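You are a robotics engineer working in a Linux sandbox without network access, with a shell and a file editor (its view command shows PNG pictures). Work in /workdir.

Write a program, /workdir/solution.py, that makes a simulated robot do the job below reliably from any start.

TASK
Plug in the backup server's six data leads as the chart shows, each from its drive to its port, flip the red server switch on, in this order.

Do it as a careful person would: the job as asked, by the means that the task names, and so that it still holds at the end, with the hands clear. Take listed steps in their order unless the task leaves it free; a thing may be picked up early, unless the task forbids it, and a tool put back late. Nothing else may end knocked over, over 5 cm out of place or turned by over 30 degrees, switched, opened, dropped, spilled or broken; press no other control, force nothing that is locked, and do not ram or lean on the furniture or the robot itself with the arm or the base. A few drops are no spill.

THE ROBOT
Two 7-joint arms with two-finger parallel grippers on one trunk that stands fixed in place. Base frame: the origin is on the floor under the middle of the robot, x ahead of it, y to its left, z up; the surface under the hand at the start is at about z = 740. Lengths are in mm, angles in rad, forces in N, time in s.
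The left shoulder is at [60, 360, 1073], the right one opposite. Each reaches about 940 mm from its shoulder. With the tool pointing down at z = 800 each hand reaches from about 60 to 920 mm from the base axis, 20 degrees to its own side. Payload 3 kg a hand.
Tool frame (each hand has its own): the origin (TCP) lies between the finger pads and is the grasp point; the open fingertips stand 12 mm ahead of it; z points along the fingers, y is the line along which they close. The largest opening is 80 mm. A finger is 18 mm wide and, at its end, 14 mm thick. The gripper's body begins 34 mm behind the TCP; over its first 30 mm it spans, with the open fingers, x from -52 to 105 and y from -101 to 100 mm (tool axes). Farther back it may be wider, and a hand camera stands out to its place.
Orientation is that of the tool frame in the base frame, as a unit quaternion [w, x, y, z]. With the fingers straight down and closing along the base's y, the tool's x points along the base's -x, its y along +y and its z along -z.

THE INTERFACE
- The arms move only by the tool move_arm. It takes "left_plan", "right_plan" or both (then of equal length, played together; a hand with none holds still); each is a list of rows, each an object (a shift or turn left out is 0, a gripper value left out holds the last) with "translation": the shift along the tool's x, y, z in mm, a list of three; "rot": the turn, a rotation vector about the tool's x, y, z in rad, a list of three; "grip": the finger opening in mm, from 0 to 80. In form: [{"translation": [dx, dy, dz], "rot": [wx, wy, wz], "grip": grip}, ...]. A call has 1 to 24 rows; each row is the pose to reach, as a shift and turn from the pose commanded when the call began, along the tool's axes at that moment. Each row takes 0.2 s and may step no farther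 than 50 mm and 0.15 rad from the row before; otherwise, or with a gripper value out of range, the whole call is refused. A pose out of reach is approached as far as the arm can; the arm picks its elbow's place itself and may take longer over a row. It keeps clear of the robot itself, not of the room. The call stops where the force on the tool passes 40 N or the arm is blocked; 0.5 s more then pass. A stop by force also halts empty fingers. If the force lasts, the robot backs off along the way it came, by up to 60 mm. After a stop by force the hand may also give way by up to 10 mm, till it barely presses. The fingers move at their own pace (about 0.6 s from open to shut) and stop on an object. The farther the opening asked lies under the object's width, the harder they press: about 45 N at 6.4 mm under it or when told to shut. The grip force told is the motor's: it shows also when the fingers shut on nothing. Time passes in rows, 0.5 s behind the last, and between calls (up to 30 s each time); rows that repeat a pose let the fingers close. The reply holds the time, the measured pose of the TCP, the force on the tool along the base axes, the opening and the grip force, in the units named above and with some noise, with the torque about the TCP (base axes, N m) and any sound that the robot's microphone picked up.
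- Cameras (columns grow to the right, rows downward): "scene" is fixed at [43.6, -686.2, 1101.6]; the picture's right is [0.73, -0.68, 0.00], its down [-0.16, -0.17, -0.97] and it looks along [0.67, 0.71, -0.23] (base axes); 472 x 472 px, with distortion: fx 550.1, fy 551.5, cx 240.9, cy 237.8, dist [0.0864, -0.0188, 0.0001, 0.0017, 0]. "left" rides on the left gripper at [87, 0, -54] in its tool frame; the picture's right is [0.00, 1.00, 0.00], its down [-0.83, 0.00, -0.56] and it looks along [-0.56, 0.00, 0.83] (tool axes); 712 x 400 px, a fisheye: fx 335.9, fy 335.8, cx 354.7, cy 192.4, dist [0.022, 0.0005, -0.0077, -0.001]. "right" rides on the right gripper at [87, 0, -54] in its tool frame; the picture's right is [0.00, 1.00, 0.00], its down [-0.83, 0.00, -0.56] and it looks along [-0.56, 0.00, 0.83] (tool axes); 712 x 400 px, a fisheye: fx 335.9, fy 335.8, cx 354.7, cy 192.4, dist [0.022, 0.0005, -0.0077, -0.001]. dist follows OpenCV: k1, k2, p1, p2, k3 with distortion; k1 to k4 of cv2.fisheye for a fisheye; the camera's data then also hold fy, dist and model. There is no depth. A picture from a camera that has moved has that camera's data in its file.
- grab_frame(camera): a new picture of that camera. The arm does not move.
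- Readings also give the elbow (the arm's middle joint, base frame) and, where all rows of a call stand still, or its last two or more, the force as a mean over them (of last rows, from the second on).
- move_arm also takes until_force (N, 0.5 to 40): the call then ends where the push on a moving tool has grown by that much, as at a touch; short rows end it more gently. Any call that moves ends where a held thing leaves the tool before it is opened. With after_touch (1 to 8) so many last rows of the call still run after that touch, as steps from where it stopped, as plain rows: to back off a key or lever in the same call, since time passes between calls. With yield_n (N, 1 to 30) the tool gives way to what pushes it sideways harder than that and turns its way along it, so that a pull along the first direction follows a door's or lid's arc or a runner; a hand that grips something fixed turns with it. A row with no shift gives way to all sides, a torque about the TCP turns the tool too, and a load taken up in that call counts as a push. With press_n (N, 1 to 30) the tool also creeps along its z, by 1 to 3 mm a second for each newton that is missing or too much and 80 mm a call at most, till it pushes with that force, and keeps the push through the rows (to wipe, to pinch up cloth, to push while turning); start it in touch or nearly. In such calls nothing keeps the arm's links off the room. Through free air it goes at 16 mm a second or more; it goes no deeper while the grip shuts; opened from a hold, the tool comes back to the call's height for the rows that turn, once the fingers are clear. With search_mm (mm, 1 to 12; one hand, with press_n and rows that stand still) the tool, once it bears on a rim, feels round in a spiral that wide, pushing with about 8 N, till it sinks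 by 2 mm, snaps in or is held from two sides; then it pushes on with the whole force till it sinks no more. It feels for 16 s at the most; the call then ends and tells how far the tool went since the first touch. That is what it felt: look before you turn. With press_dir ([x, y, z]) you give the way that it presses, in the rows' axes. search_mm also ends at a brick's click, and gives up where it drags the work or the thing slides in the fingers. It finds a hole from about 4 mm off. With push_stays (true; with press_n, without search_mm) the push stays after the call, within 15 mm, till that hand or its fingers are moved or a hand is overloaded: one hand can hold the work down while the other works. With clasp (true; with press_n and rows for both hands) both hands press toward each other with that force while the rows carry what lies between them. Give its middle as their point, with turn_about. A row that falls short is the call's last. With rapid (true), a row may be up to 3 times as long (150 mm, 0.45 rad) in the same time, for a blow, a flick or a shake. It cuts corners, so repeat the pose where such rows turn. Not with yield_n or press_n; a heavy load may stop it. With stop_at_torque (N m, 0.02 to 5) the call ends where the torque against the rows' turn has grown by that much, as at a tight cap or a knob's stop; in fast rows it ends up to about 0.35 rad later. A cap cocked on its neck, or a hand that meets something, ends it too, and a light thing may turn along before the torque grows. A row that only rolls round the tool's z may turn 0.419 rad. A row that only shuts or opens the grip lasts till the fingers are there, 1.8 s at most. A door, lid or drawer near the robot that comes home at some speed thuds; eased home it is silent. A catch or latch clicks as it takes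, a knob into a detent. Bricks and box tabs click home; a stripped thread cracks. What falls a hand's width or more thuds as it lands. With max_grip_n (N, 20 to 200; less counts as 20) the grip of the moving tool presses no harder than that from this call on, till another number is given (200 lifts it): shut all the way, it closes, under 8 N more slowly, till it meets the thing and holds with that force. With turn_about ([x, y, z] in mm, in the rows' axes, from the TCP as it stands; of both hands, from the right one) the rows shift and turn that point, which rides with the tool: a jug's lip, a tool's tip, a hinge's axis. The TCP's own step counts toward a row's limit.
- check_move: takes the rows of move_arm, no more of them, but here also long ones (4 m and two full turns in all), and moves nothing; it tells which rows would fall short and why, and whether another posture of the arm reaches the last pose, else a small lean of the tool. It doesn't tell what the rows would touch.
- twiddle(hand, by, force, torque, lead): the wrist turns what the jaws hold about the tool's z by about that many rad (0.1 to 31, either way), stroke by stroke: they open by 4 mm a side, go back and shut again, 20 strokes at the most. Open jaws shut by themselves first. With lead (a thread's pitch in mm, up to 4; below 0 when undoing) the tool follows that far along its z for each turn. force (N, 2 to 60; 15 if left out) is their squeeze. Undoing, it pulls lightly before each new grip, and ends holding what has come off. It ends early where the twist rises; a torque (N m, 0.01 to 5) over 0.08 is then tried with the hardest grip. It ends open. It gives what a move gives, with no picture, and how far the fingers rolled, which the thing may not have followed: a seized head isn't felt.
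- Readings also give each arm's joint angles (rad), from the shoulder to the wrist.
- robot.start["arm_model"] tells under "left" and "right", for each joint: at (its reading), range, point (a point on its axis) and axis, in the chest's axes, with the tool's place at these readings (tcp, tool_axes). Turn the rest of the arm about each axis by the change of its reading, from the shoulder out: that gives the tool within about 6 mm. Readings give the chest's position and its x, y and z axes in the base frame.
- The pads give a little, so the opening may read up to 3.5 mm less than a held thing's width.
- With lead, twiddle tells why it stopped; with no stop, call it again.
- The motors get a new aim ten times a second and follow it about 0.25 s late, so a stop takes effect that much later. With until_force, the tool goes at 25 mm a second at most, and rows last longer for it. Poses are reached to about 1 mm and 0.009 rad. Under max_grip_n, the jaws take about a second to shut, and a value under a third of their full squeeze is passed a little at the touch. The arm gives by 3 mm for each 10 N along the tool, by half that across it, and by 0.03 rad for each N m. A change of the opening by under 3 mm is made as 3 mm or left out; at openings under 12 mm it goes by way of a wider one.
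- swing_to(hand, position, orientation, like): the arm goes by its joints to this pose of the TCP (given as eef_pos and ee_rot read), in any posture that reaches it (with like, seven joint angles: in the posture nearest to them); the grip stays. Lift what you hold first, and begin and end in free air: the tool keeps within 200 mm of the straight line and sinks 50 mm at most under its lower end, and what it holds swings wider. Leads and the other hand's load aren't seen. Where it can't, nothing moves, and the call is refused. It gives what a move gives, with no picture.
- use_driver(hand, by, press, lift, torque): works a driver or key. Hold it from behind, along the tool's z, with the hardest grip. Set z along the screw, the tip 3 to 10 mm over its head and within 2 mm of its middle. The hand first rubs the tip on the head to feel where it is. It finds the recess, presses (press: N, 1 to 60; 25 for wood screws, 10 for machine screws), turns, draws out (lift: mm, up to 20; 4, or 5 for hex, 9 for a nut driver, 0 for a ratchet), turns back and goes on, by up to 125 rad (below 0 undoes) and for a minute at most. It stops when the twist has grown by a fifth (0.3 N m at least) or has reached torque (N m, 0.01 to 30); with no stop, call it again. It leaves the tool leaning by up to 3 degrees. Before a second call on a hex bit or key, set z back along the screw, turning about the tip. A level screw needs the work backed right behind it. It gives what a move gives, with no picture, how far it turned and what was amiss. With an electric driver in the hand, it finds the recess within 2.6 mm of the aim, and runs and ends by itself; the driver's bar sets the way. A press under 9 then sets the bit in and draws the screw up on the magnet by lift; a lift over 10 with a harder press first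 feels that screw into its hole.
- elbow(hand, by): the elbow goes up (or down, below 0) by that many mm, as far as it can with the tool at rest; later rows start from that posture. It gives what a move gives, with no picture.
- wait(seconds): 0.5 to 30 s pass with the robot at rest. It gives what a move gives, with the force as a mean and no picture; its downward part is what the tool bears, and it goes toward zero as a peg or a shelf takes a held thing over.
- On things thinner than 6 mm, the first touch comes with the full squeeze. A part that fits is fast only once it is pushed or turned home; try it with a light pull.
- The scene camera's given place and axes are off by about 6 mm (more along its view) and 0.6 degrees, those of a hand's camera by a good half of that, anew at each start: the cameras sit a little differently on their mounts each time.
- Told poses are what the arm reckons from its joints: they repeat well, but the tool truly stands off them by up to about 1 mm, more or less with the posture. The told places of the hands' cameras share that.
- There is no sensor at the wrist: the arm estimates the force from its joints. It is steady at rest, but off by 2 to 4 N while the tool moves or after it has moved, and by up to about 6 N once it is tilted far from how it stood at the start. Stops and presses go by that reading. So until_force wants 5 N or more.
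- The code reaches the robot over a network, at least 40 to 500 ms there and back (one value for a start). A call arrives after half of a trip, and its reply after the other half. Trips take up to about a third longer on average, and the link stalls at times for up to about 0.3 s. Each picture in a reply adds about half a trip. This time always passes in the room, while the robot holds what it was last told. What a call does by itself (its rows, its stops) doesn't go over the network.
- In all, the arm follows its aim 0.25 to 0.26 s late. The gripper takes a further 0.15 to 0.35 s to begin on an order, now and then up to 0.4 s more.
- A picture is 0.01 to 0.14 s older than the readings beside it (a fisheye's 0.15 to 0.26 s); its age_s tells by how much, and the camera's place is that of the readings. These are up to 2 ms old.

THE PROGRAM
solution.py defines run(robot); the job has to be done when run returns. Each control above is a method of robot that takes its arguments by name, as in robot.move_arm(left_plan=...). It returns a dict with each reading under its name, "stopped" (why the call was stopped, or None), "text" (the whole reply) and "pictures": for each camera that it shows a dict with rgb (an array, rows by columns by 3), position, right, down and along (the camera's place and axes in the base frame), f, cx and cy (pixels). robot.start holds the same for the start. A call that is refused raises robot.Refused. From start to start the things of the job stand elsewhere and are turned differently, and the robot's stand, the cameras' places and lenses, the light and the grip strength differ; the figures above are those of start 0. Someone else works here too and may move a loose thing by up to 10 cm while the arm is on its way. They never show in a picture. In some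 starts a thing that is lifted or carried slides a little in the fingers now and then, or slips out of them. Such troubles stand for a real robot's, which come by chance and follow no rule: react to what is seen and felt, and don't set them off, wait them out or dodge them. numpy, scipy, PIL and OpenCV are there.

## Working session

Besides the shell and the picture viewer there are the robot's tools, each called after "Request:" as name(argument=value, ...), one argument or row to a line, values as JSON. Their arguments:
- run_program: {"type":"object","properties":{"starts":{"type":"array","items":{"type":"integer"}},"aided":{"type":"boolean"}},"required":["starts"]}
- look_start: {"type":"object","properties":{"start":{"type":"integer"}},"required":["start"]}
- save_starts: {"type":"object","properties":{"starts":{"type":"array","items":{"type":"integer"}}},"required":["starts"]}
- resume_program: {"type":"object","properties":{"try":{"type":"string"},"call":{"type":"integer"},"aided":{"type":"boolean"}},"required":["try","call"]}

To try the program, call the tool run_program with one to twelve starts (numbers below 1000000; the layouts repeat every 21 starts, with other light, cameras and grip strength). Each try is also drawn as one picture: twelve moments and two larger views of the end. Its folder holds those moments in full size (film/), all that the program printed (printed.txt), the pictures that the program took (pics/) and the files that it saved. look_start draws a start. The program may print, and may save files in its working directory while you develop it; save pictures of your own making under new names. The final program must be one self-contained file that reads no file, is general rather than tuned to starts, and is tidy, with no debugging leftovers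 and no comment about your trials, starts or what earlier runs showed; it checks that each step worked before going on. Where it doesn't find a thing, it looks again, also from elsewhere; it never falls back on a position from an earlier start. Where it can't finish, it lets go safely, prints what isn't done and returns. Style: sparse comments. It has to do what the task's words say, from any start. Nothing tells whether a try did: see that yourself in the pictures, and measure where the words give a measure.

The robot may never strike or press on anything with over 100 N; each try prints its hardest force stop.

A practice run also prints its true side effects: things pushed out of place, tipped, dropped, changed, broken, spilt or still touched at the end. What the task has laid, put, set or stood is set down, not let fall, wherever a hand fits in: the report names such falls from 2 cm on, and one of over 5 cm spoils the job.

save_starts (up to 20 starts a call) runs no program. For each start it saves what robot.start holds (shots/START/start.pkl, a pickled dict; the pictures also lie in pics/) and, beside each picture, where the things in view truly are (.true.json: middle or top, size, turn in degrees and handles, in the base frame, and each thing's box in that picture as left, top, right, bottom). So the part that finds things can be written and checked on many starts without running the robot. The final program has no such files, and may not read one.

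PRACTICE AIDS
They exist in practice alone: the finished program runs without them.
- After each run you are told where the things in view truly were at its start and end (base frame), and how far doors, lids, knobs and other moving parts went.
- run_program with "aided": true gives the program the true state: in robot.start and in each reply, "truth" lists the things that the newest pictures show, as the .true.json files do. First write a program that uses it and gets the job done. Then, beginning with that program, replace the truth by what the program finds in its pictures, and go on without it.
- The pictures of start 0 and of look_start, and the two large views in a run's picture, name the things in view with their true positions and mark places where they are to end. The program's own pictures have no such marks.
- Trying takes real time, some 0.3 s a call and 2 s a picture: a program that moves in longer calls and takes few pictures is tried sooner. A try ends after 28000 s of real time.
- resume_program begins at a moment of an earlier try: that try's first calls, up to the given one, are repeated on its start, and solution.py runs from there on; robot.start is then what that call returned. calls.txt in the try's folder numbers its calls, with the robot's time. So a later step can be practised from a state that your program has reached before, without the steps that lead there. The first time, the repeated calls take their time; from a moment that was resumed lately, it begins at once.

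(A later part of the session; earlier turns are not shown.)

```bash
cd /workdir; cat src/b_server.py; cat dev/lib.py dev/t1.py
```

```text
# The server's own axes: from the middle of the port row back to the drives, to the left, and up.
ROW = 100.0 - 40.0 * np.arange(6)
PORTS = [np.array([0.0, v, 779.7]) for v in ROW]
DRIVES = [np.array([137.9, v, 858.0]) for v in ROW]
ROCKER = np.array([-80.0, -124.8, 782.0])
LAMP = np.array([-83.1, -97.4, 774.0])
PORT_LABELS = [(np.array([-29.0, v, 767.7]), 12.3 * X, 11.3 * Y) for v in ROW]
TOP_LABELS = [(np.array([107.4, v, 856.7]), 13.1 * X, 10.8 * Y) for v in ROW]
FRONT_LABELS = [(np.array([94.5, v, 834.4]), 13.3 * Z, 10.4 * Y) for v in ROW]
RIMS = [(slot, 6.9 * X, 3.1 * Y) for slot in PORTS + DRIVES]
SERVER_BOXES = [((-60, -150, 740), (178, 150, 770)), ((-98, -146, 740), (-52, -84, 786)),
                ((-14, -112, 740), (14, 112, 781)), ((80, -122, 740), (176, 122, 822)),
                ((93, -111, 740), (165, 111, 858))]
CHART_LEAN = 22 * DEG
CHART_ROWS = 37.0 * np.arange(5, -1, -1)


class Frame:
    """A place and axes."""

    def __init__(self, origin, R):
        self.origin, self.R = np.asarray(origin, float), R

    def __call__(self, *points):
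        return np.asarray(points if len(points) > 1 else points[0], float) @ self.R.T + self.origin

    def local(self, points):
        return (points - self.origin) @ self.R

    def nudged(self, shift, spin):
        return Frame(self.origin + shift, turn(spin) @ self.R)

    @property
    def yaw(self):
        return heading_of(self.R)


def outlines(rectangles, count=4):
    """Points along the rectangles' sides, each with the way inward, the way along and the face's normal."""
    rows = []
    for middle, a, b in rectangles:
        for side, along in ((a, b), (-a, b), (b, a), (-b, a)):
            rows += [(middle + side + s * along, unit(-side), unit(along), unit(np.cross(a, b)))
                     for s in np.linspace(-0.7, 0.7, count)]
    return np.array(rows).transpose(1, 0, 2)


def whiteness(view):
    return cv2.GaussianBlur(np.sqrt(view.rgb.min(2).astype(np.float32)), (0, 0), 0.6)


def find_edges(view, image, frame, model, reach, ridge=False):
    """Where a model's outlines truly run in the picture: points, pixels and the normals there."""
    points, (inward, along, face) = frame(model[0]), model[1:] @ frame.R.T
    uv = view.project(points)
    tangent = unit(view.project(points + 0.5 * along) - uv)
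    normal = tangent[:, ::-1] * [-1, 1]
    normal *= np.sign(((view.project(points + 0.5 * inward) - uv) * normal).sum(1, keepdims=True))
    steps = np.arange(-reach - 1.5, reach + 1.51, 0.25)
    line = uv[:, None] + steps[:, None] * normal[:, None]
    cut = np.mean([sample(image, line + k * tangent[:, None]) for k in (-1, 0, 1)], 0)
    answer = 1.5 * (2 * cut[:, 6:-6] - cut[:, 12:] - cut[:, :-12]) if ridge else cut[:, 10:-2] - cut[:, 2:-10]
    best = answer.argmax(1)
    good = (answer.max(1) > 1.5) & (best > 0) & (best < answer.shape[1] - 1) & view.inside(uv, reach + 3)
    good &= (unit(view.pos - points) * face).sum(1) > 0.3
    return points[good], (uv + steps[6:-6][best][:, None] * normal)[good], normal[good]


def edge_terms(view, frame, points, uv, normal):
    """The edges' misfits, with their slopes for a nudge of the frame and of the camera."""
    misfit = ((view.project(points) - uv) * normal).sum(1)
    g = np.einsum("nij,nj->ni", view.slope(points), normal)
    by_frame = np.c_[g, np.cross(points - frame.origin, g)]
    by_camera = -np.c_[g @ view.R, np.cross(points - view.pos, g) @ view.R]
    return misfit, by_frame, by_camera


LABEL_EDGES = outlines(PORT_LABELS + TOP_LABELS + FRONT_LABELS)
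RIM_EDGES = outlines(RIMS)


def server_terms(view, image, server, reach):
    found = [find_edges(view, image, server, LABEL_EDGES, reach)]
    if reach < 4:
        found.append(find_edges(view, image, server, RIM_EDGES, reach, ridge=True))
    return edge_terms(view, server, *map(np.concatenate, zip(*found)))


def spot_server(views):
    """The server's rough place, by its green board and row of white labels."""
    corner, size, pitch = np.array([1000.0, 560.0, 768.0]), (374, 280), 3.0
    cols, rows = np.meshgrid(np.arange(-60, 61), np.arange(-45, 46))
    best = 0.0, None
    for view in views:
        rgb = view.rgb.astype(np.float32)
        green = np.clip(((rgb[..., 1] - rgb[..., [0, 2]].max(2)) / (rgb[..., 1] + 10) - 0.08) * 8, 0, 1)
        maps = [view.flat(corner, -pitch * Y, -pitch * X, size, m) for m in (green, whiteness(view) / 16)]
        for yaw in np.arange(-30, 31, 3) * DEG:
            u, v, _ = np.moveaxis(np.stack([-pitch * rows, -pitch * cols, 0 * rows], -1) @ turn(Z * yaw), -1, 0)
            board = (abs(u - 4) < 50) & (abs(v) < 130)
            ring = (abs(u - 4) < 66) & (abs(v) < 146) & ~board
            strip = (abs(u + 29) < 12) & (abs(v) < 130)
            label = strip & (abs(wrap(v - 20, 40)) < 11)
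            board &= ~label
            scores = [cv2.filter2D(m, -1, (a / a.sum() - b / b.sum()).astype(np.float32))
                      for m, a, b in ((maps[0], board, ring | label), (maps[1], label, strip & ~label))]
            score = np.minimum(scores[0], 0.5) * np.maximum(scores[1], 0) * (scores[0] > 0)
            row, col = np.unravel_index(score.argmax(), score.shape)
            if score[row, col] > best[0]:
                best = score[row, col], Frame((corner - pitch * (row * X + col * Y)) * [1, 1, 0], turn(Z * yaw))
    return best[1] if best[0] > 0.03 else None


def align_server(views, server, span=15):
    """Shift and turn the server's frame till its labels lie on those in the pictures."""
    points, inward = LABEL_EDGES[:2]
    grid = np.arange(-span, span + 1, 2.5)
    shifts = np.array([[a, b, 0] for a in grid for b in grid])
    images = [whiteness(view) for view in views]
    best = -np.inf, server
    for spin in np.arange(-4.5, 5, 1.5) * DEG:
        frame = server.nudged(0, Z * spin)
        score = sum(sign * sample(image, view.project(frame(points + sign * 2.5 * inward)[::2] + shifts[:, None])).sum(1)
                    for view, image in zip(views, images) for sign in (1, -1))
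        if score.max() > best[0]:
            best = score.max(), frame.nudged(shifts[score.argmax()], 0 * Z)
    return best[1]


def calibrate(views, server):
    """Fit the server's place and how both cameras sit on their hands; also tells the share of edges that fit."""
    images = [whiteness(view) for view in views]
    spread = np.r_[30, 30, 2, 1e-4, 1e-4, 0.1, [2.5, 2.5, 2.5, 0.006, 0.006, 0.006] * 2,
                   [0.5, 0.5, 0.5, 0.002, 0.002, 0.002] * len(views)]
    x = np.zeros(len(spread))
    for reach in (12, 9, 7, 5, 3.5, 3, 2.5, 2, 2):
        frame = server.nudged(x[:3], x[3:6])
        slopes, misfits = [], []
        for i, (view, image) in enumerate(zip(views, images)):
            mount, own = 6 + 6 * HANDS.index(view.hand) + np.arange(6), 18 + 6 * i + np.arange(6)
            misfit, by_frame, by_camera = server_terms(view.correct(x[mount] + x[own]), image, frame, reach)
            J = np.zeros((len(misfit), len(x)))
            J[:, :6], J[:, mount], J[:, own] = by_frame, by_camera, by_camera
            slopes.append(J)
            misfits.append(misfit)
        x = x + solve(np.vstack(slopes), np.concatenate(misfits), x, spread, reach / 4)
    share = min((abs(m) < 1).sum() for m in misfits) / LABEL_EDGES.shape[1]
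    return server.nudged(x[:3], x[3:6]), {"left": x[6:12], "right": x[12:18]}, share


def solve(J, misfit, x, spread, tolerance):
    """The change of x that best removes the misfits, with outliers played down and x kept near zero."""
    J, change = J * spread, np.zeros(len(x))
    for scale in (3 * tolerance, 1.5 * tolerance, tolerance):
        weight = 1 / (1 + ((misfit + J @ change) / scale) ** 2)
        change = -np.linalg.solve(J.T @ (J * weight[:, None]) + np.eye(len(x)), J.T @ (weight * misfit) + x / spread)
    return change * spread


def refit_server(view, server):
    """The server as this one picture shows it, and how many of its edges fit."""
    image, x = whiteness(view), np.zeros(6)
    spread = np.array([1.5, 1.5, 1.0, 0.003, 0.003, 0.005])
    start = Frame(server(60, 0, 810), server.R)
    for reach in (7, 5, 3, 2.5, 2):
        moved = start.nudged(x[:3], x[3:])
        frame = Frame(moved(-60, 0, -810), moved.R)
        misfit, J, _ = server_terms(view, image, frame, reach)
        J[:, 3:] += np.cross(frame.origin - moved.origin, J[:, :3])
        x = x + solve(J, misfit, x, spread, reach / 4)
    return frame, int((abs(misfit) < 1).sum())


def chart_frame(x, y, yaw):
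    """The chart's axes: into the board, to the left and up along it, from the middle of its last row."""
    return Frame([x, y, TABLE + 111], turn(Z * yaw) @ turn(Y * CHART_LEAN))


BAR_EDGES = outlines([(row * Z, 12.5 * Z, 113.3 * Y) for row in CHART_ROWS], 8) * np.array([1, -1, 1, 1])[:, None, None]


def find_chart(view, server):
    """The chart's frame by its six bars, or None."""
    image = whiteness(view)
    rgb = cv2.GaussianBlur(view.rgb, (0, 0), 1.2).astype(np.float32)
    tint = (rgb.max(2) - rgb.min(2)) / (rgb.max(2) + 20)
    bars = np.array([[0, v, row] for row in CHART_ROWS for v in (-100, -70, 70, 100)])
    gaps = np.array([[0, v, row + up] for row in CHART_ROWS for v, up in ((-85, 18.5), (85, -18.5), (-124, 0), (124, 0))])
    places = server(np.array([[u, v, 0] for u in range(180, 460, 6) for v in range(-360, 361, 8)]))
    best = -np.inf, None
    for yaw in np.arange(-20, 21, 5) * DEG:
        frame = chart_frame(0, 0, yaw)
        on, off = (view.project(frame(p) + places[:, None]) for p in (bars, gaps))
        score = (sample(tint, on) - sample(tint, off) + sample(image, off) / 32).mean(1)
        if score.max() > best[0]:
            best = score.max(), frame.nudged(places[score.argmax()], 0 * Z)
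    x, spread = np.zeros(6), np.array([20, 20, 2, 1e-3, 0.01, 0.1])
    for reach in (6, 5, 4, 3, 2, 2):
        chart = best[1].nudged(x[:3], x[3:])
        misfit, J, _ = edge_terms(view, chart, *find_edges(view, image, chart, BAR_EDGES, reach))
        x = x + solve(J, misfit, x, spread, reach / 4)
    return chart if (abs(misfit) < 1).sum() > 90 else None


def glyph(view, frame, middle, up, left):
    """A printed sign, cut to its ink and scaled to a fixed size."""
    up, left = frame.R @ up, frame.R @ left
    patch = view.flat(frame(middle) + up + left, -left / 32, -up / 32, (65, 65)).astype(np.float32).mean(2)
    dark, paper = np.percentile(patch, [3, 80])
    ink = np.clip((paper - patch) / max(paper - dark, 1), 0, 1)
    _, parts, stats, _ = cv2.connectedComponentsWithStats((ink > 0.5).astype(np.uint8))
    if len(stats) < 2:
        return np.zeros(24 * 16)
    x, y, w, h = stats[1 + stats[1:, 4].argmax(), :4]
    ink = cv2.GaussianBlur(cv2.resize(ink[y:y + h, x:x + w], (16, 24), interpolation=cv2.INTER_AREA), (0, 0), 1)
    return unit((ink - ink.mean()).ravel())


def read_chart(view, chart, label_views, server):
    """The chart's rows as (colour, drive, port), by matching its signs with the labels; None if unclear."""
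    columns = []
    for v, labels in ((151.5, FRONT_LABELS), (-151.0, PORT_LABELS)):
        signs = np.array([glyph(view, chart, np.array([0, v, row]), 17.5 * Z, 17.5 * Y) for row in CHART_ROWS])
        likeness = np.median([signs @ np.array([glyph(seen, server, m, 0.88 * up, 0.8 * left) for m, up, left in labels]).T
                              for seen in label_views], 0)
        columns.append(linear_sum_assignment(-likeness)[1].tolist())
        if likeness[range(6), columns[-1]].min() < 0.5:
            return None
    maps = {colour: hue_map(view.rgb, colour) for colour in HUES}
    colours = []
    for row in CHART_ROWS:
        uv = view.project(chart(np.array([[0, v, row] for v in (-100, -85, -70, 70, 85, 100)])))
        share = {colour: sample(image, uv).mean() for colour, image in maps.items()}
        colours.append(max(share, key=share.get) if max(share.values()) > 0.4 else "white")
    return list(zip(colours, *columns)) if len(set(colours)) == 6 else None


import glob,pickle,time,sys,os
exec(''.join(open(f).read() for f in sorted(glob.glob('/workdir/src/[a-y]_*.py'))))
np.set_printoptions(precision=2,suppress=True,linewidth=170)
def old(f,h=None): return View(pickle.load(open(f,'rb'))['pic'],h)
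exec(open('/workdir/dev/lib.py').read())
S=np.load('dev/servers.npy')
for i in range(20):
    st=pickle.load(open(f'shots/{i}/start.pkl','rb')); t=time.time()
    f=spot_server([View(p) for p in st['pictures'].values()]); print(i,S[i],f and (f.origin,round(f.yaw/DEG)),round(time.time()-t,1))
V=[old(f'runs/007_start17/{n}.pkl','left' if n[0]=='l' else 'right') for n in 'r3 r6 r9 r12 l1 l2 l3'.split()]
t=time.time(); f=align_server(V,Frame([612,-50,0],turn(Z*.05))); print(f.origin,f.yaw,time.time()-t)
f,e,sh=calibrate(V,f); print(f.origin,f.yaw,{h:v*[1,1,1,1e3,1e3,1e3] for h,v in e.items()},sh,time.time()-t)
for n in('r0','r1','r2','l0'):
    t=time.time(); h='left' if n[0]=='l' else 'right'; v=old(f'runs/007_start17/{n}.pkl').correct(e[h]); c=find_chart(v,f); print(c and (c.origin,c.yaw,read_chart(v,c,[V[1],V[2],V[5]],f)),time.time()-t)
```

```bash
cd /workdir; cat dev/base.py dev/ex5.py dev/ex6.py dev/kin.py dev/mont.py
```

```text
import numpy as np, cv2, pickle, os, time
from scipy.spatial.transform import Rotation as Rot

def unit(v):
    v=np.asarray(v,float); return v/np.linalg.norm(v,axis=-1,keepdims=True)
def quat_R(q): return Rot.from_quat([q[1],q[2],q[3],q[0]]).as_matrix()
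def R_quat(R):
    q=Rot.from_matrix(R).as_quat(); return [float(q[3]),float(q[0]),float(q[1]),float(q[2])]
def rv(v): return Rot.from_rotvec(v).as_matrix()
def Rz(a): return rv([0,0,a])
DOWN=np.diag([-1.,1,-1])

class Cam:
    def __init__(s,p):
        s.rgb=p.get('rgb'); s.pos=np.array(p['position'],float)
        R=np.array([p['right'],p['down'],p['along']],float).T
        u,_,vt=np.linalg.svd(R); s.R=u@vt
        s.f=np.array([p['f'],p.get('fy',p['f'])]); s.c=np.array([p['cx'],p['cy']]); s.k=np.array(p['dist']); s.fish=p['model']=='fisheye'
    def proj(s,P):
        P=np.asarray(P,float); q=(P-s.pos)@s.R
        if s.fish:
            r=np.hypot(q[...,0],q[...,1])+1e-12; t=np.arctan2(r,q[...,2]); t2=t*t; k=s.k
            d=t*(1+t2*(k[0]+t2*(k[1]+t2*(k[2]+t2*k[3]))))
            return q[...,:2]*(d/r)[...,None]*s.f+s.c
        x=q[...,0]/q[...,2]; y=q[...,1]/q[...,2]; r2=x*x+y*y; k=s.k
        g=1+r2*(k[0]+r2*(k[1]+r2*k[4]))
        return np.stack([x*g+2*k[2]*x*y+k[3]*(r2+2*x*x), y*g+k[2]*(r2+2*y*y)+2*k[3]*x*y],-1)*s.f+s.c
    def ray(s,uv):
        m=(np.asarray(uv,float)-s.c)/s.f; d=np.hypot(m[...,0],m[...,1])+1e-12; t=d.copy(); k=s.k
        if s.fish:
            for _ in range(12):
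                t2=t*t; t=d/(1+t2*(k[0]+t2*(k[1]+t2*(k[2]+t2*k[3]))))
            v=np.concatenate([m*(np.sin(t)/d)[...,None],np.cos(t)[...,None]],-1)
        else:
            for _ in range(12):
                t2=t*t; t=d/(1+t2*(k[0]+t2*(k[1]+t2*k[4])))
            v=unit(np.concatenate([m*(t/d)[...,None],np.ones_like(t)[...,None]],-1))
        return v@s.R.T
    def onz(s,uv,z):
        d=s.ray(uv); return s.pos+d*((z-s.pos[2])/d[...,2])[...,None]
    def ortho(s,o,ex,ey,nx,ny,img=None):
        X,Y=np.meshgrid(np.arange(nx),np.arange(ny))
        uv=s.proj(np.asarray(o)+X[...,None]*np.asarray(ex)+Y[...,None]*np.asarray(ey)).astype(np.float32)
        return cv2.remap(s.rgb if img is None else img,uv[...,0],uv[...,1],cv2.INTER_CUBIC)

class Bot:
    def __init__(s,robot):
        s.r=robot; s.last=robot.start; s.cmd={}; s.n=0
        for h in('left','right'): s.cmd[h]=s.pose(h)
    def pose(s,h): return np.array(s.last[h+'_eef_pos'],float),quat_R(s.last[h+'_ee_rot'])
    def move(s,h,p,R=None,grip=None,step=45,rstep=0.14,hold=0,**kw):
        p=np.array(p,float)
        if R is None: R=s.cmd[h][1]
        while True:
            p0,R0=s.cmd[h]
            d=R0.T@(p-p0); w=Rot.from_matrix(R0.T@R).as_rotvec()
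            n=max(1,int(np.ceil(np.linalg.norm(d)/step)),int(np.ceil(np.linalg.norm(w)/rstep)))
            m=min(n,24-hold)
            rows=[{'translation':(d*(i+1)/n).tolist(),'rot':(w*(i+1)/n).tolist()} for i in range(m)]
            rows+= [dict(rows[-1]) for _ in range(hold)]
            if grip is not None:
                for r in rows: r['grip']=grip
            s.last=s.r.move_arm(**{h+'_plan':rows},**kw)
            s.cmd[h]=(p0+R0@d*m/n,R0@rv(w*m/n))
            if 'out of reach' in s.last['text'] or 'short by' in s.last['text']:
                print('SHORT',[l for l in s.last['text'].split('\n') if 'short' in l]); s.cmd[h]=s.pose(h); break
            if s.last['stopped']:
                print('STOP',s.last['stopped']); s.cmd[h]=s.pose(h); break
            if m==n: break
        return s.last
    def snap(s,c,name):
        r=s.r.grab_frame(camera=c)
        d={k:v for k,v in s.last.items() if k!='pictures'}; d['pic']=r['pictures'][c]; d['truth']=r.get('truth'); d['gtext']=r['text']
        pickle.dump(d,open(name+'.pkl','wb')); return d
def look_pose(target,dist,R):
    along=R@unit([-0.5621,0,0.8271]); return np.asarray(target)-along*dist-R@np.array([87,0,-54.])

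def frame(z,x):
    z=unit(z); x=unit(np.asarray(x,float)-z*np.dot(x,z)); return np.array([x,np.cross(z,x),z]).T
def cam_pose(eye,target,up):
    al=unit(np.asarray(target,float)-eye); dn=unit(np.asarray(up,float)-al*np.dot(up,al)); rt=np.cross(dn,al)
    C=np.array([[0,1,0],[-0.8271,0,-0.5621],[-0.5621,0,0.8271]]).T
    R=np.array([rt,dn,al]).T@C.T
    return np.asarray(eye,float)-R@np.array([87,0,-54.]),R
def thing(truth,name,near):
    c=[t for t in truth if t['name']==name]
    return min(c,key=lambda t:np.linalg.norm(np.array(t['centre'][:2])-near[:2]))
def run(robot):
    b=Bot(robot)
    o=np.array([621.8,-57.0,0.]); Rs=Rz(0.1)
    W=lambda p:o+Rs@np.array(p,float)
    ph=np.radians(48); X,Y,Z=np.eye(3)
    def lean(side,ph=ph): return frame(-np.sin(ph)*side-np.cos(ph)*Z,side)
    def shots(n):
        for c in('left','right','scene'): d=b.snap(c,n+c[0])
    def low(c,n):
        d=b.snap(c,n); ts=[t for t in d['truth'] if t['name']=='yellow plug']; t=min(ts,key=lambda t:t['centre'][2]); print(n,t['centre'],t['yaw'],t['tilt']); return np.array(t['centre'],float)
    t=[t for t in robot.start['truth'] if t['name']=='yellow plug'][0]; print(t)
    ya=np.radians(t['yaw']-90); a=np.array([np.cos(ya),np.sin(ya),0]); c=np.array(t['centre'],float)-1.5*a
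    R=frame([0,0,-1],a)
    b.move('left',[380,330,1000],lean(Y))
    b.move('right',c+[0,0,60],R,grip=36)
    b.move('right',c+[0,0,8],R,step=15)
    b.move('right',b.cmd['right'][0],R,grip=0,hold=4)
    b.move('right',c+[-60,0,200],R,step=25)
    b.move('right',[430,-200,1230],R,step=25)
    b.move('right',[430,-100,1230],Rz(np.pi/2)@DOWN,step=25)
    b.move('left',[430,60,900],lean(Y),grip=50)
    b.last=robot.wait(seconds=3)
    p=low('left','h1')
    g=p+Z*9.5+Y*3
    b.move('left',g+Y*40,step=20); p=low('left','h2'); g=p+Z*9.5+Y*3
    b.move('left',g,step=10,hold=2); shots('g1')
    b.move('left',g,grip=0,hold=5); print('grip',b.last['left_grip_width'],b.last['left_grasp_force'])
    shots('g2')
    b.move('right',[430,-200,1100],step=25)
    b.move('left',[430,50,1120],lean(Y,np.radians(75)),step=25)
    shots('g3')
    b.move('right',[430,-140,950],step=25)
    shots('g4')
    b.move('right',b.cmd['right'][0],grip=60,hold=4)
    b.move('right',[430,-220,1050],step=25)
    b.last=robot.wait(seconds=3)
    shots('g5')
    b.move('right',[300,-100,930],lean(-X),grip=50)
    p=low('right','h3'); g=p+Z*9.5-X*3
    b.move('right',g-X*40,step=20); p=low('right','h4'); g=p+Z*9.5-X*3
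    b.move('right',g,step=10,hold=2); shots('g6')
    b.move('right',g,grip=0,hold=5); print('grip',b.last['right_grip_width'],b.last['right_grasp_force'])
    shots('g7')
def att(az,lean): return Rz(az)@rv([0,-lean,0])@DOWN
def run(robot):
    b=Bot(robot)
    o=np.array([621.8,-57.0,0.]); Rs=Rz(0.1)
    W=lambda p:o+Rs@np.array(p,float)
    ph=np.radians(46); X,Y,Z=np.eye(3); hp=np.pi/2
    def low(c,n):
        d=b.snap(c,n); ts=[t for t in d['truth'] if t['name']=='yellow plug']; t=min(ts,key=lambda t:np.linalg.norm(t['centre']-b.pose('left')[0])); print(n,t['centre'],t['yaw'],t['tilt']); return np.array(t['centre'],float),t
    t=[t for t in robot.start['truth'] if t['name']=='yellow plug'][0]
    ya=np.radians(t['yaw']-90); a=np.array([np.cos(ya),np.sin(ya),0]); c=np.array(t['centre'],float)-1.5*a
    R=frame([0,0,-1],a)
    b.move('left',[380,330,1000],att(-hp,ph))
    b.move('right',c+[0,0,60],R,grip=36)
    b.move('right',c+[0,0,8],R,step=15)
    b.move('right',b.cmd['right'][0],R,grip=0,hold=4)
    b.move('right',c+[-60,0,200],R,step=25)
    b.move('right',[430,-200,1280],R,step=25)
    b.move('left',[430,120,950],grip=50)
    b.move('right',[430,-100,1280],Rz(hp+.13)@DOWN,step=25)
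    b.last=robot.wait(seconds=3)
    p,t=low('left','h')
    g=p+Z*9.5+Y*5
    b.move('left',g+Y*40,step=20)
    b.move('left',g,step=10,hold=2)
    b.move('left',g,grip=0,hold=5); print('grip',b.last['left_grip_width'],b.last['left_grasp_force'])
    b.move('right',[480,-120,1100],step=25)
    b.move('left',[560,80,1000],att(-hp,ph-.2),hold=2); t1=low('left','t1')[1]['tilt']
    b.move('left',[560,80,1000],att(-hp,ph+.2),hold=2); t2=low('left','t2')[1]['tilt']
    ph0=ph+np.radians(t1-t2)/2; R=att(-hp+.1,ph0)
    b.move('right',[540,-130,1000],Rz(hp+.7)@DOWN,step=25)
    b.move('left',W([138,60,920]),R,hold=2); c,t=low('left','t3'); print(np.degrees(ph0))
    p,Rm=b.pose('left'); tip=R.T@(c-Z*20.5-p); print('tip',tip)
    def line(n):
        p,Rm=b.pose('left'); print('  ',n,((p+Rm@tip-o)@Rs-[137.9,60,858]).round(1),b.last['left_wrist_force'],b.last['left_torque'],b.last['left_grip_width'],[l for l in b.last['text'].split('\n') if not l.startswith(('left_','right','chest','time','left j'))])
    for i,(du,dv,tu,tv) in enumerate([(0,0,0,0),(2,0,0,0),(0,2,0,0),(-3,-3,0,0),(0,0,5,0),(0,0,0,5),(0,0,-9,0)]):
        print('TRY',du,dv,tu,tv); Ri=rv(Rs@np.radians([tu,tv,0]))@R
        b.move('left',W([137.9+du,60+dv,875])-Ri@tip,Ri,hold=2); b.snap('left',f'hov{i}')
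        b.move('left',W([137.9+du,60+dv,860])-Ri@tip,Ri,step=8,hold=1); line('above')
        t0=b.last['time']
        b.last=robot.move_arm(left_plan=[{'translation':[0,0,0]}]*5,press_n=25,search_mm=5,press_dir=(Ri.T@-Z).tolist()); b.cmd['left']=b.pose('left'); line(f'pressed {b.last["time"]-t0:.1f}')
        b.snap('left',f'in{i}'); low('right',f'inr{i}')
        p=b.cmd['left'][0].copy()
        for k in (2,4,6,9):
            b.move('left',p+Z*k,hold=2); line(f'pull{k}')
        b.move('left',p+Z*25,step=5,hold=2); line('out')
import sys; sys.path.insert(0,'/workdir/dev')
from base import *
class Kin:
    def __init__(s,m,chest):
        s.q0=np.array(m['at']); s.rng=np.array(m['range']); s.pt=np.array(m['point'])+chest; s.ax=unit(np.array(m['axis']))
        s.tcp=np.array(m['tcp'])+chest; s.R=np.array(m['tool_axes']).T
    def fk(s,q):
        R=np.eye(3); t=np.zeros(3); P=[];A=[]
        Rs=Rot.from_rotvec(s.ax*(q-s.q0)[:,None]).as_matrix()
        for i in range(7):
            P.append(R@s.pt[i]+t); A.append(R@s.ax[i]); t=t+R@(s.pt[i]-Rs[i]@s.pt[i]); R=R@Rs[i]
        return R@s.tcp+t,R@s.R,np.array(P),np.array(A)
    def ik(s,p,R,q,n=80):
        q=np.array(q,float)
        for i in range(n):
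            p1,R1,P,A=s.fk(q); e=np.r_[p-p1,300*Rot.from_matrix(R@R1.T).as_rotvec()]
            if np.linalg.norm(e)<0.3: break
            J=np.vstack([np.cross(A,p1-P).T,300*A.T]); e2=e*min(1,80/np.linalg.norm(e))
            dq=J.T@np.linalg.solve(J@J.T+200*np.eye(6),e2)
            q=np.clip(q+dq,s.rng[:,0]+.03,s.rng[:,1]-.03)
        return q,np.linalg.norm(e)
    def path(s,q,p,R):
        p0,R0,_,_=s.fk(q); w=Rot.from_matrix(R0.T@R).as_rotvec()
        for f in np.linspace(0.1,1,10): q,e=s.ik(p0+(p-p0)*f,R0@rv(w*f),q,12 if f<1 else 80)
        return q,e
if __name__=='__main__':
    st=pickle.load(open('shots/0/start.pkl','rb'))
    K={h:Kin(st['arm_model'][h],np.array(st['chest position'])) for h in('left','right')}
    th=np.radians(48)
    def lean(side): # hand leans toward horizontal 'side', camera below
        return frame(-np.sin(th)*side+[0,0,-np.cos(th)],side)
    np.set_printoptions(precision=2,suppress=True,linewidth=150)
    for x,y,yaw in [(638,38,0),(488,62,4),(512,-8,-4),(658,-84,-14),(670,-108,10),(598,-120,-2),(690,60,10),(690,-130,-10)]:
        Rs=Rz(np.radians(yaw)); o=np.array([x,y,0.]); print(x,y,yaw)
        for d,pt in ((1,1),(2,3),(3,0),(4,5),(5,2),(6,4)):
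            D,P=('left','right') if d<=3 else ('right','left'); sg=1 if d<=3 else -1
            p=o+Rs@[138,140-40*d,890]; q,e=K[D].path(K[D].q0,p,lean(Rs[:,1]*sg))
            p=o+Rs@[0,100-40*pt,800]; q2,e2=K[P].path(K[P].q0,p,lean(-Rs[:,0]))
            print('  ',d,D,round(e),q,'|',round(e2),q2)
import sys,pickle,cv2,numpy as np
out=sys.argv[1]; cols=int(sys.argv[2]); ims=[]
for f in sys.argv[3:]:
    im=pickle.load(open(f,'rb'))['pic']['rgb'][::-1,::-1,::-1].copy() if f.endswith('pkl') else cv2.imread(f)
    if im.shape[:2]!=(400,712):
        s=400/im.shape[0]; im=cv2.resize(im,None,fx=s,fy=s); c=np.zeros((400,712,3),np.uint8); c[:,:min(712,im.shape[1])]=im[:400,:712]; im=c
    cv2.putText(im,f.split('/')[-1],(5,20),0,0.6,(0,255,255),2); ims.append(im)
while len(ims)%cols: ims.append(np.zeros_like(ims[0]))
cv2.imwrite(out,np.vstack([np.hstack(ims[i:i+cols]) for i in range(0,len(ims),cols)]))
```

```bash
cd /workdir; ls runs/010_start17 runs/012_start17 runs/014_start17 runs/008_start17 runs/007_start17 v | head -200; cat shots/0/pics/*scene.true.json | head -c 3000
```

```text
runs/007_start17:
calls.txt
film
film.png
l0.pkl
l1.pkl
l2.pkl
l3.pkl
l4.pkl
pics
printed.txt
r0.pkl
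r1.pkl
r10.pkl
r11.pkl
r12.pkl
r13.pkl
r2.pkl
r3.pkl
r4.pkl
r5.pkl
r6.pkl
r7.pkl
r8.pkl
r9.pkl
solution.py

runs/008_start17:
calls.txt
film
film.png
g1l.pkl
g1r.pkl
g1s.pkl
g2l.pkl
g2r.pkl
g2s.pkl
g3l.pkl
g3r.pkl
g3s.pkl
g4l.pkl
g4r.pkl
g4s.pkl
g5l.pkl
g5r.pkl
g5s.pkl
g6l.pkl
g6r.pkl
g6s.pkl
g7l.pkl
g7r.pkl
g7s.pkl
h1.pkl
h2.pkl
h3.pkl
h4.pkl
pics
printed.txt
solution.py

runs/010_start17:
calls.txt
film
film.png
g3l.pkl
g3r.pkl
g3s.pkl
g4l.pkl
g4r.pkl
g4s.pkl
g5l.pkl
g5r.pkl
g5s.pkl
g6l.pkl
g6r.pkl
g6s.pkl
g7l.pkl
g7r.pkl
g7s.pkl
h1.pkl
h2.pkl
h3.pkl
h4.pkl
pics
printed.txt
solution.py

runs/012_start17:
calls.txt
e0.pkl
e1.pkl
e2.pkl
film
film.png
h0.pkl
h1.pkl
h2.pkl
pics
printed.txt
solution.py

runs/014_start17:
calls.txt
film
film.png
h.pkl
hov0.pkl
hov1.pkl
hov2.pkl
hov3.pkl
hov4.pkl
hov5.pkl
hov6.pkl
in0.pkl
in1.pkl
in2.pkl
in3.pkl
in4.pkl
in5.pkl
in6.pkl
inr0.pkl
inr1.pkl
inr2.pkl
inr3.pkl
inr4.pkl
inr5.pkl
inr6.pkl
pics
printed.txt
solution.py
t1.pkl
t2.pkl
t3.pkl

v:
a.png
b.png
h0.png
scenes0.png
scenes1.png
{"time_s": 0.0, "things": [{"name": "red data lead", "centre": [552.0, 209.0, 743.0], "corners": [[617.0, 231.0, 742.0], [469.0, 236.0, 746.0], [462.0, 189.0, 746.0], [621.0, 193.0, 742.0]], "top_z": 746.0, "box": [64, 294, 132, 319]}, {"name": "red plug", "centre": [449.0, 239.0, 746.0], "size": [17.0, 12.0, 41.0], "yaw": -98.0, "tilt": 90, "foot_top_z": [740.0, 752.0], "box": [40, 307, 64, 319]}, {"name": "red plug", "centre": [442.0, 192.0, 746.0], "size": [17.0, 12.0, 41.0], "yaw": -98.0, "tilt": 90, "foot_top_z": [740.0, 752.0], "box": [48, 315, 73, 327]}, {"name": "yellow data lead", "centre": [603.0, -272.0, 743.0], "corners": [[529.0, -224.0, 746.0], [512.0, -269.0, 746.0], [667.0, -306.0, 742.0], [678.0, -280.0, 742.0]], "top_z": 746.0, "box": [265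, 367, 378, 408]}, {"name": "yellow plug", "centre": [510.0, -216.0, 746.0], "size": [17.0, 12.0, 41.0], "yaw": -112.0, "tilt": 90, "foot_top_z": [740.0, 752.0], "box": [235, 383, 266, 399]}, {"name": "yellow plug", "centre": [493.0, -261.0, 746.0], "size": [17.0, 12.0, 41.0], "yaw": -112.0, "tilt": 90, "foot_top_z": [740.0, 752.0], "box": [249, 400, 282, 418]}, {"name": "green data lead", "centre": [682.0, 455.0, 744.0], "corners": [[620.0, 521.0, 746.0], [603.0, 486.0, 746.0], [735.0, 407.0, 744.0], [749.0, 439.0, 742.0]], "top_z": 746.0, "box": [68, 261, 139, 270]}, {"name": "green plug", "centre": [603.0, 533.0, 746.0], "size": [17.0, 12.0, 41.0], "yaw": -125.0, "tilt": 90, "foot_top_z": [740.0, 752.0], "box": [50, 261, 68, 266]}, {"name": "green plug", "centre": [587.0, 499.0, 746.0], "size": [17.0, 12.0, 41.0], "yaw": -128.0, "tilt": 90, "foot_top_z": [740.0, 752.0], "box": [49, 265, 69, 272]}, {"name": "blue data lead", "centre": [778.0, -306.0, 743.0], "corners": [[837.0, -269.0, 742.0], [688.0, -311.0, 746.0], [703.0, -356.0, 746.0], [848.0, -306.0, 742.0]], "top_z": 746.0, "box": [388, 335, 445, 379]}, {"name": "blue plug", "centre": [669.0, -317.0, 746.0], "size": [17.0, 12.0, 41.0], "yaw": -71.0, "tilt": 90, "foot_top_z": [740.0, 752.0], "box": [376, 369, 394, 387]}, {"name": "blue plug", "centre": [684.0, -363.0, 746.0], "size": [17.0, 12.0, 41.0], "yaw": -71.0, "tilt": 90, "foot_top_z": [740.0, 752.0], "box": [413, 378, 431, 396]}, {"name": "white data lead", "centre": [703.0, 378.0, 744.0], "corners": [[763.0, 413.0, 748.0], [617.0, 386.0, 746.0], [618.0, 343.0, 746.0], [774.0, 378.0, 745.0]], "top_z": 748.0, "box": [97, 260, 158, 281]}, {"name": "white plug", "centre": [597.0, 381.0, 746.0], "size": [17.0, 12.0, 41.0], "yaw": -78.0, "tilt": 90, "foot_top_z":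 [740.0, 752.0], "box": [79, 274, 97, 283]}, {"name": "white plug", "centre": [597.0, 341.0, 746.0], "size": [17.0, 12.0, 41.0], "yaw": -84.0, "tilt": 90, "foot_top_z": [740.0, 752.0], "box": [88, 278, 106, 287]}, {"name": "purple data lead", "centre": [582.0, -53.0, 743.0], "corners": [[653.0, -32.0, 742.0], [494.0, -36.0, 746.0], [498.0, -84.0, 746.0], [652.0, -65.0, 742.0]], "top_z": 746.0, "box": [161, 339, 208, 362]}]}
```

Request:
look_start(
  start=9,
)

```text
time: 0.0
left_eef_pos: [581.2, 215.1, 1030.9]
left_ee_rot: [0.0, 0.0, 1.0, 0.0]
left_wrist_force: [0.0, 0.0, 0.0]
left_torque: [0.0, 0.0, 0.0]
left_grip_width: 80.0
left_grasp_force: 0.0
left_joint angles: [0.192, 0.023, 0.079, 2.149, -0.002, 0.97, 0.274]
left_elbow: [147.0, 335.7, 1387.1]
right_eef_pos: [559.6, -303.3, 1138.0]
right_ee_rot: [0.0, 0.0, 1.0, 0.0]
right_wrist_force: [0.0, 0.0, 0.0]
right_torque: [0.0, 0.0, 0.0]
right_grip_width: 80.0
right_grasp_force: 0.0
right_joint angles: [0.044, -0.176, 0.065, 2.096, 0.012, 1.222, 0.103]
right_elbow: [85.1, -354.0, 1398.9]
chest position: [0.0, -0.0, 1073.1]
chest axes: [[1.0, 0.0, 0.0], [0.0, 1.0, 0.0], [0.0, 0.0, 1.0]]
pictures: runs/015_start9/pics/000_scene.png, runs/015_start9/pics/000_right.png, runs/015_start9/pics/000_left.png
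```

```bash
cd /workdir; python3 dev/mont.py v/a.png 3 runs/015_start9/pics/000_scene.png runs/015_start9/pics/000_left.png runs/015_start9/pics/000_right.png runs/010_start17/h3.pkl runs/010_start17/g6r.pkl runs/010_start17/g7r.pkl runs/014_start17/h.pkl runs/014_start17/hov0.pkl runs/014_start17/inr0.pkl
```

```text
(no output)
```

View /workdir/v/a.png

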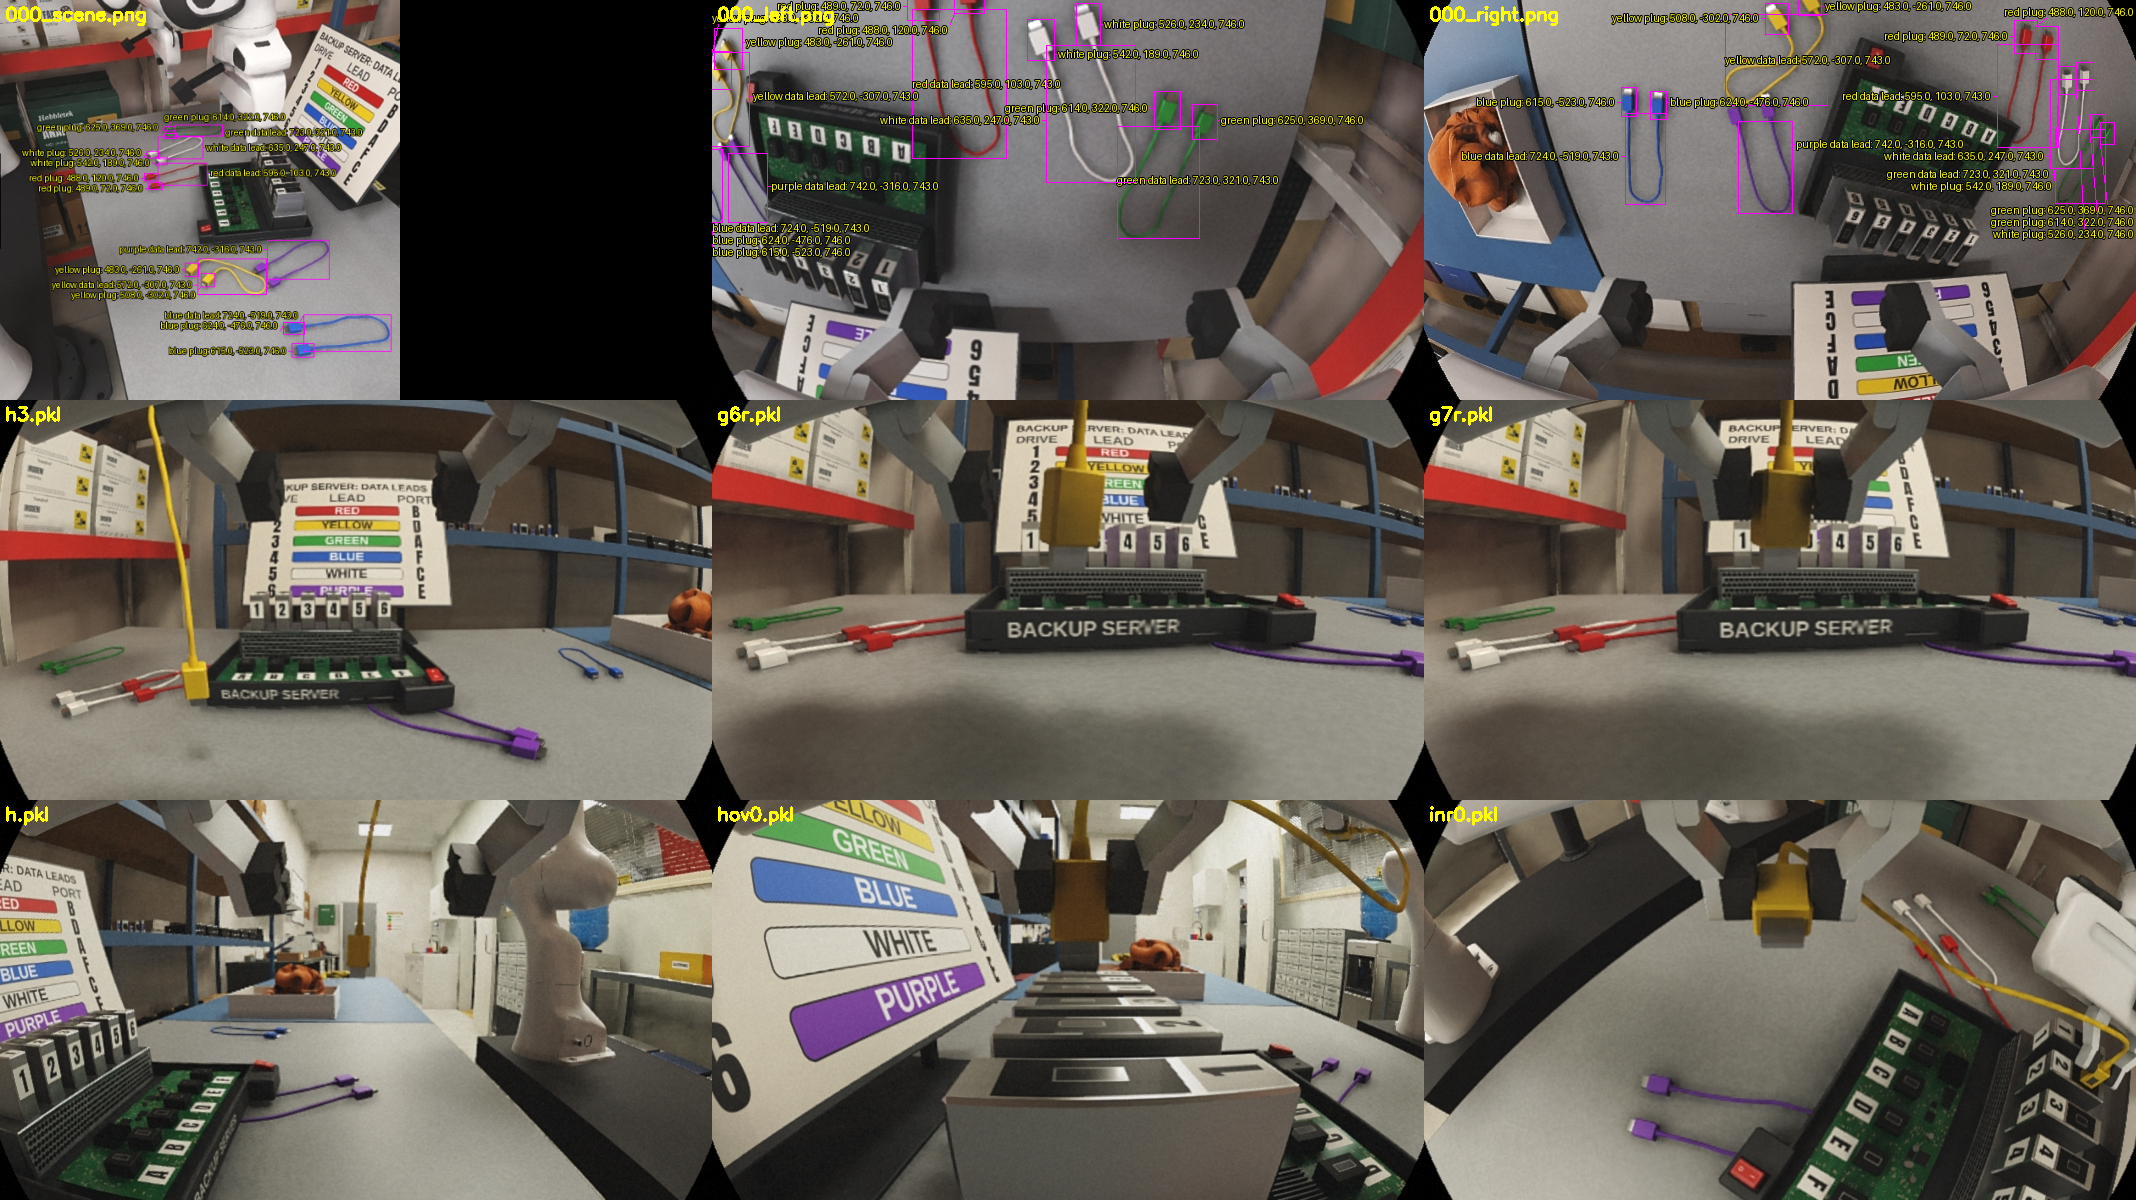

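```bash
cd /workdir; cut -c1-330 runs/014_start17/printed.txt; head -40 runs/014_start17/calls.txt | cut -c1-150
```

```text
h [432.0, -38.0, 926.0] 179.0 3
grip 16.2 40.9
t1 [560.0, 77.0, 989.0] -180.0 9
t2 [560.0, 72.0, 991.0] -180.0 13
t3 [753.0, 11.0, 909.0] -174.0 1
44.0
tip [17.95778777 -0.48918374 25.61442089]
TRY 0 0 0 0
   above [-0.3 -0.5  1.6] [-0.2, 0.8, 0.0] [-0.01, -0.13, 0.09] 16.2 []
   pressed 4.1 [-0.6  0.1 -9. ] [-1.4, 1.7, 2.3] [-0.06, -0.18, 0.18] 16.2 ['the left tool went since the first touch: [-0.8, 0.7, -8.6]', 'heard: snap', 'stopped in row 5 (left hand): it sank and bears again, or is held from two sides; the commanded pose is now the measured one']
inr0 [753.0, 17.0, 870.0] -174.0 0
   pull2 [-0.6  0.  -9. ] [-1.0, 2.3, -1.3] [-0.03, -0.2, 0.19] 16.2 []
   pull4 [-0.6 -0.  -8.9] [-1.3, 3.6, -8.2] [0.03, -0.19, 0.19] 16.2 []
   pull6 [-0.5  0.1 -8.9] [-1.2, 4.6, -14.7] [0.09, -0.19, 0.19] 16.2 []
   pull9 [-0.1  0.2 -0.5] [0.3, 0.2, 3.5] [-0.09, -0.12, 0.13] 16.2 ['heard: pop']
   out [ 0.   0.9 15.5] [-1.7, 1.8, -2.2] [-0.28, -0.25, 0.28] 16.2 []
TRY 2 0 0 0
   above [1.8 0.2 1.7] [-0.1, 0.5, -1.3] [-0.13, -0.2, 0.12] 16.2 []
   pressed 6.9 [-0.6 -0.8 -8.5] [-2.0, 1.4, 1.0] [-0.23, -0.19, 0.23] 16.2 ['the left tool went since the first touch: [-2.6, -0.8, -8.7]', 'heard: snap', 'stopped in row 5 (left hand): it sank and bears again, or is held from two sides; the commanded pose is now the measured one']
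inr1 [753.0, 16.0, 870.0] -174.0 3
   pull2 [-0.6 -0.7 -8.6] [-1.2, 1.7, -5.1] [-0.21, -0.19, 0.23] 16.2 []
   pull4 [-0.6 -0.8 -8.5] [-2.1, 3.1, -10.1] [-0.15, -0.2, 0.23] 16.2 []
   pull6 [-0.5 -0.7 -8.5] [-1.7, 3.6, -15.5] [-0.09, -0.19, 0.24] 16.2 []
   pull9 [-0.  -1.1 -0.4] [1.4, -0.9, 1.4] [-0.15, -0.11, -0.03] 16.2 ['heard: pop']
   out [-0.5 -0.8 15.9] [-2.2, 0.5, -0.5] [-0.18, -0.28, 0.18] 16.2 []
TRY 0 2 0 0
   above [0.1 1.9 1. ] [-2.6, 1.2, 0.0] [-0.13, -0.32, 0.32] 16.2 []
   pressed 6.6 [-0.7 -0.7 -8.7] [-3.3, 0.5, -0.2] [-0.16, -0.24, 0.34] 16.2 ['the left tool went since the first touch: [-0.5, -2.1, -8.7]', 'heard: snap', 'stopped in row 5 (left hand): it sank and bears again, or is held from two sides; the commanded pose is now the measured one']
inr2 [753.0, 16.0, 870.0] -174.0 3
   pull2 [-0.6 -0.7 -8.7] [-2.5, 1.4, -3.9] [-0.14, -0.22, 0.33] 16.2 []
   pull4 [-0.6 -0.7 -8.7] [-2.8, 2.6, -10.8] [-0.08, -0.24, 0.32] 16.2 []
   pull6 [-0.6 -0.6 -8.7] [-2.8, 3.7, -17.2] [-0.03, -0.22, 0.31] 16.2 []
   pull9 [ 0.1 -1.1 -0.3] [0.6, -0.2, 1.9] [-0.29, -0.06, -0.01] 16.2 ['heard: pop']
   out [-0.4 -1.  15.9] [-1.6, 0.4, -1.5] [-0.18, -0.23, 0.18] 16.2 []
TRY -3 -3 0 0
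   above [-2.3 -3.7  1. ] [0.3, 1.0, 0.2] [-0.09, -0.1, 0.21] 16.2 []
   pressed 6.5 [-0.7 -0.9 -8.7] [-1.5, 0.1, 1.6] [-0.2, -0.19, 0.33] 16.2 ['the left tool went since the first touch: [1.6, 3.7, -8.9]', 'heard: snap', 'stopped in row 5 (left hand): it sank and bears again, or is held from two sides; the commanded pose is now the measured one']
inr3 [753.0, 16.0, 870.0] -174.0 3
   pull2 [-0.6 -0.9 -8.7] [-1.1, 0.5, -3.3] [-0.16, -0.21, 0.34] 16.2 []
   pull4 [-0.6 -0.9 -8.7] [-1.7, 1.7, -10.5] [-0.09, -0.21, 0.34] 16.2 []
   pull6 [-0.6 -0.8 -8.6] [-2.0, 2.8, -16.8] [-0.01, -0.24, 0.36] 16.2 []
   pull9 [ 1.9 -2.2  5. ] [-1.6, 0.9, 2.9] [0.16, -0.27, 0.31] 16.2 ['heard: pop']
   out [-0.3 -1.  15.2] [-1.1, 1.5, -1.5] [-0.18, -0.23, 0.24] 16.2 []
TRY 0 0 5 0
   above [0.7 0.4 1.8] [0.1, -0.3, -0.6] [-0.07, -0.01, -0.02] 16.2 []
   pressed 10.1 [-0.3 -0.9 -2.5] [0.7, -1.1, 0.5] [-0.09, -0.05, 0.1] 16.2 ['the left tool went since the first touch: [-0.3, -1.0, -1.9]', 'stopped in row 5 (left hand): it sank and bears again, or is held from two sides; the commanded pose is now the measured one']
inr4 [753.0, 14.0, 876.0] -173.0 9
   pull2 [-0.3 -0.9 -2.4] [0.6, -0.4, -3.1] [-0.05, -0.05, 0.1] 16.2 []
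   pull4 [-0.7 -1.1  1. ] [-0.6, 0.1, -0.8] [0.04, -0.08, -0.07] 16.2 []
   pull6 [-0.6 -1.   2.8] [-2.0, 1.1, -0.9] [-0.12, -0.31, 0.15] 16.2 []
   pull9 [-0.3 -0.8  6. ] [-0.2, -1.1, -1.5] [0.01, 0.0, 0.19] 16.2 []
   out [-0.3 -0.7 22.4] [-0.3, -0.5, -0.6] [-0.06, -0.15, 0.0] 16.2 []
TRY 0 0 0 5
   above [ 0.3 -0.7  1.8] [-1.3, 1.2, -0.6] [-0.18, -0.12, 0.2] 16.2 []
   pressed 5.5 [-1.2 -0.9 -7.1] [-2.4, 1.4, 0.5] [-0.15, -0.25, 0.27] 16.2 ['the left tool went since the first touch: [-1.5, 0.8, -7.0]', 'stopped in row 5 (left hand): it sank and bears again, or is held from two sides; the commanded pose is now the measured one']
inr5 [754.0, 17.0, 871.0] -174.0 6
   pull2 [-1.2 -0.9 -7.2] [-1.5, 1.8, -6.3] [-0.11, -0.3, 0.3] 16.2 []
   pull4 [-1.3 -1.  -7.1] [-1.9, 3.1, -13.5] [-0.03, -0.31, 0.3] 16.2 []
   pull6 [-1.  -0.9 -3.4] [-4.0, 5.0, -8.1] [0.01, -0.2, 0.07] 16.2 []
   pull9 [-0.6 -1.3  1.1] [-0.4, 1.2, -0.3] [-0.11, -0.11, 0.03] 16.2 []
   out [-0.4 -0.7 17.7] [-0.1, 0.7, 0.4] [-0.14, -0.03, -0.03] 16.2 []
TRY 0 0 -9 0
   above [ 0.3 -0.4  1.5] [0.8, 0.0, -0.5] [0.04, -0.21, 0.17] 16.2 []
   pressed 5.2 [-0.4 -1.4 -3.9] [-1.0, -0.8, 1.3] [0.05, -0.2, 0.4] 16.2 ['the left tool went since the first touch: [-1.1, 0.5, -2.7]', 'stopped in row 5 (left hand): it sank and bears again, or is held from two sides; the commanded pose is now the measured one']
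inr6 [752.0, 19.0, 875.0] -174.0 7
   pull2 [-0.4 -1.4 -3.9] [-0.9, 0.6, -5.4] [0.15, -0.21, 0.41] 16.2 []
   pull4 [-0.2 -1.7  0.9] [-1.8, 1.0, -0.5] [-0.02, -0.26, 0.19] 16.2 []
   pull6 [-0.2 -1.4  2.5] [-0.4, 0.6, -0.9] [-0.1, -0.19, 0.21] 16.2 []
   pull9 [-0.2 -1.2  5.3] [-0.2, -0.1, -0.4] [-0.02, -0.1, 0.08] 16.2 []
   out [ 0.  -1.1 21.3] [0.0, 0.0, -0.8] [0.09, -0.11, 0.01] 16.2 []
1 3.2 s move_arm
2 5.4 s move_arm
3 6.8 s move_arm
4 8.8 s move_arm
5 11.2 s move_arm
6 15.0 s move_arm
7 16.6 s move_arm
8 20.1 s move_arm
9 23.7 s wait
10 23.8 s grab_frame
11 25.6 s move_arm
12 27.4 s move_arm
13 29.9 s move_arm
14 32.1 s move_arm
15 34.1 s move_arm
16 34.2 s grab_frame
17 35.9 s move_arm
18 36.0 s grab_frame
19 37.7 s move_arm
20 39.8 s move_arm
21 39.9 s grab_frame
22 41.1 s move_arm
23 41.2 s grab_frame
24 42.5 s move_arm
25 46.6 s move_arm
26 46.7 s grab_frame
27 46.9 s grab_frame
28 48.1 s move_arm
29 49.3 s move_arm
30 50.5 s move_arm
31 52.5 s move_arm
32 55.1 s move_arm
33 56.3 s move_arm
34 56.4 s grab_frame
35 57.6 s move_arm
36 64.5 s move_arm
37 64.7 s grab_frame
38 64.8 s grab_frame
39 66.1 s move_arm
40 67.3 s move_arm
```

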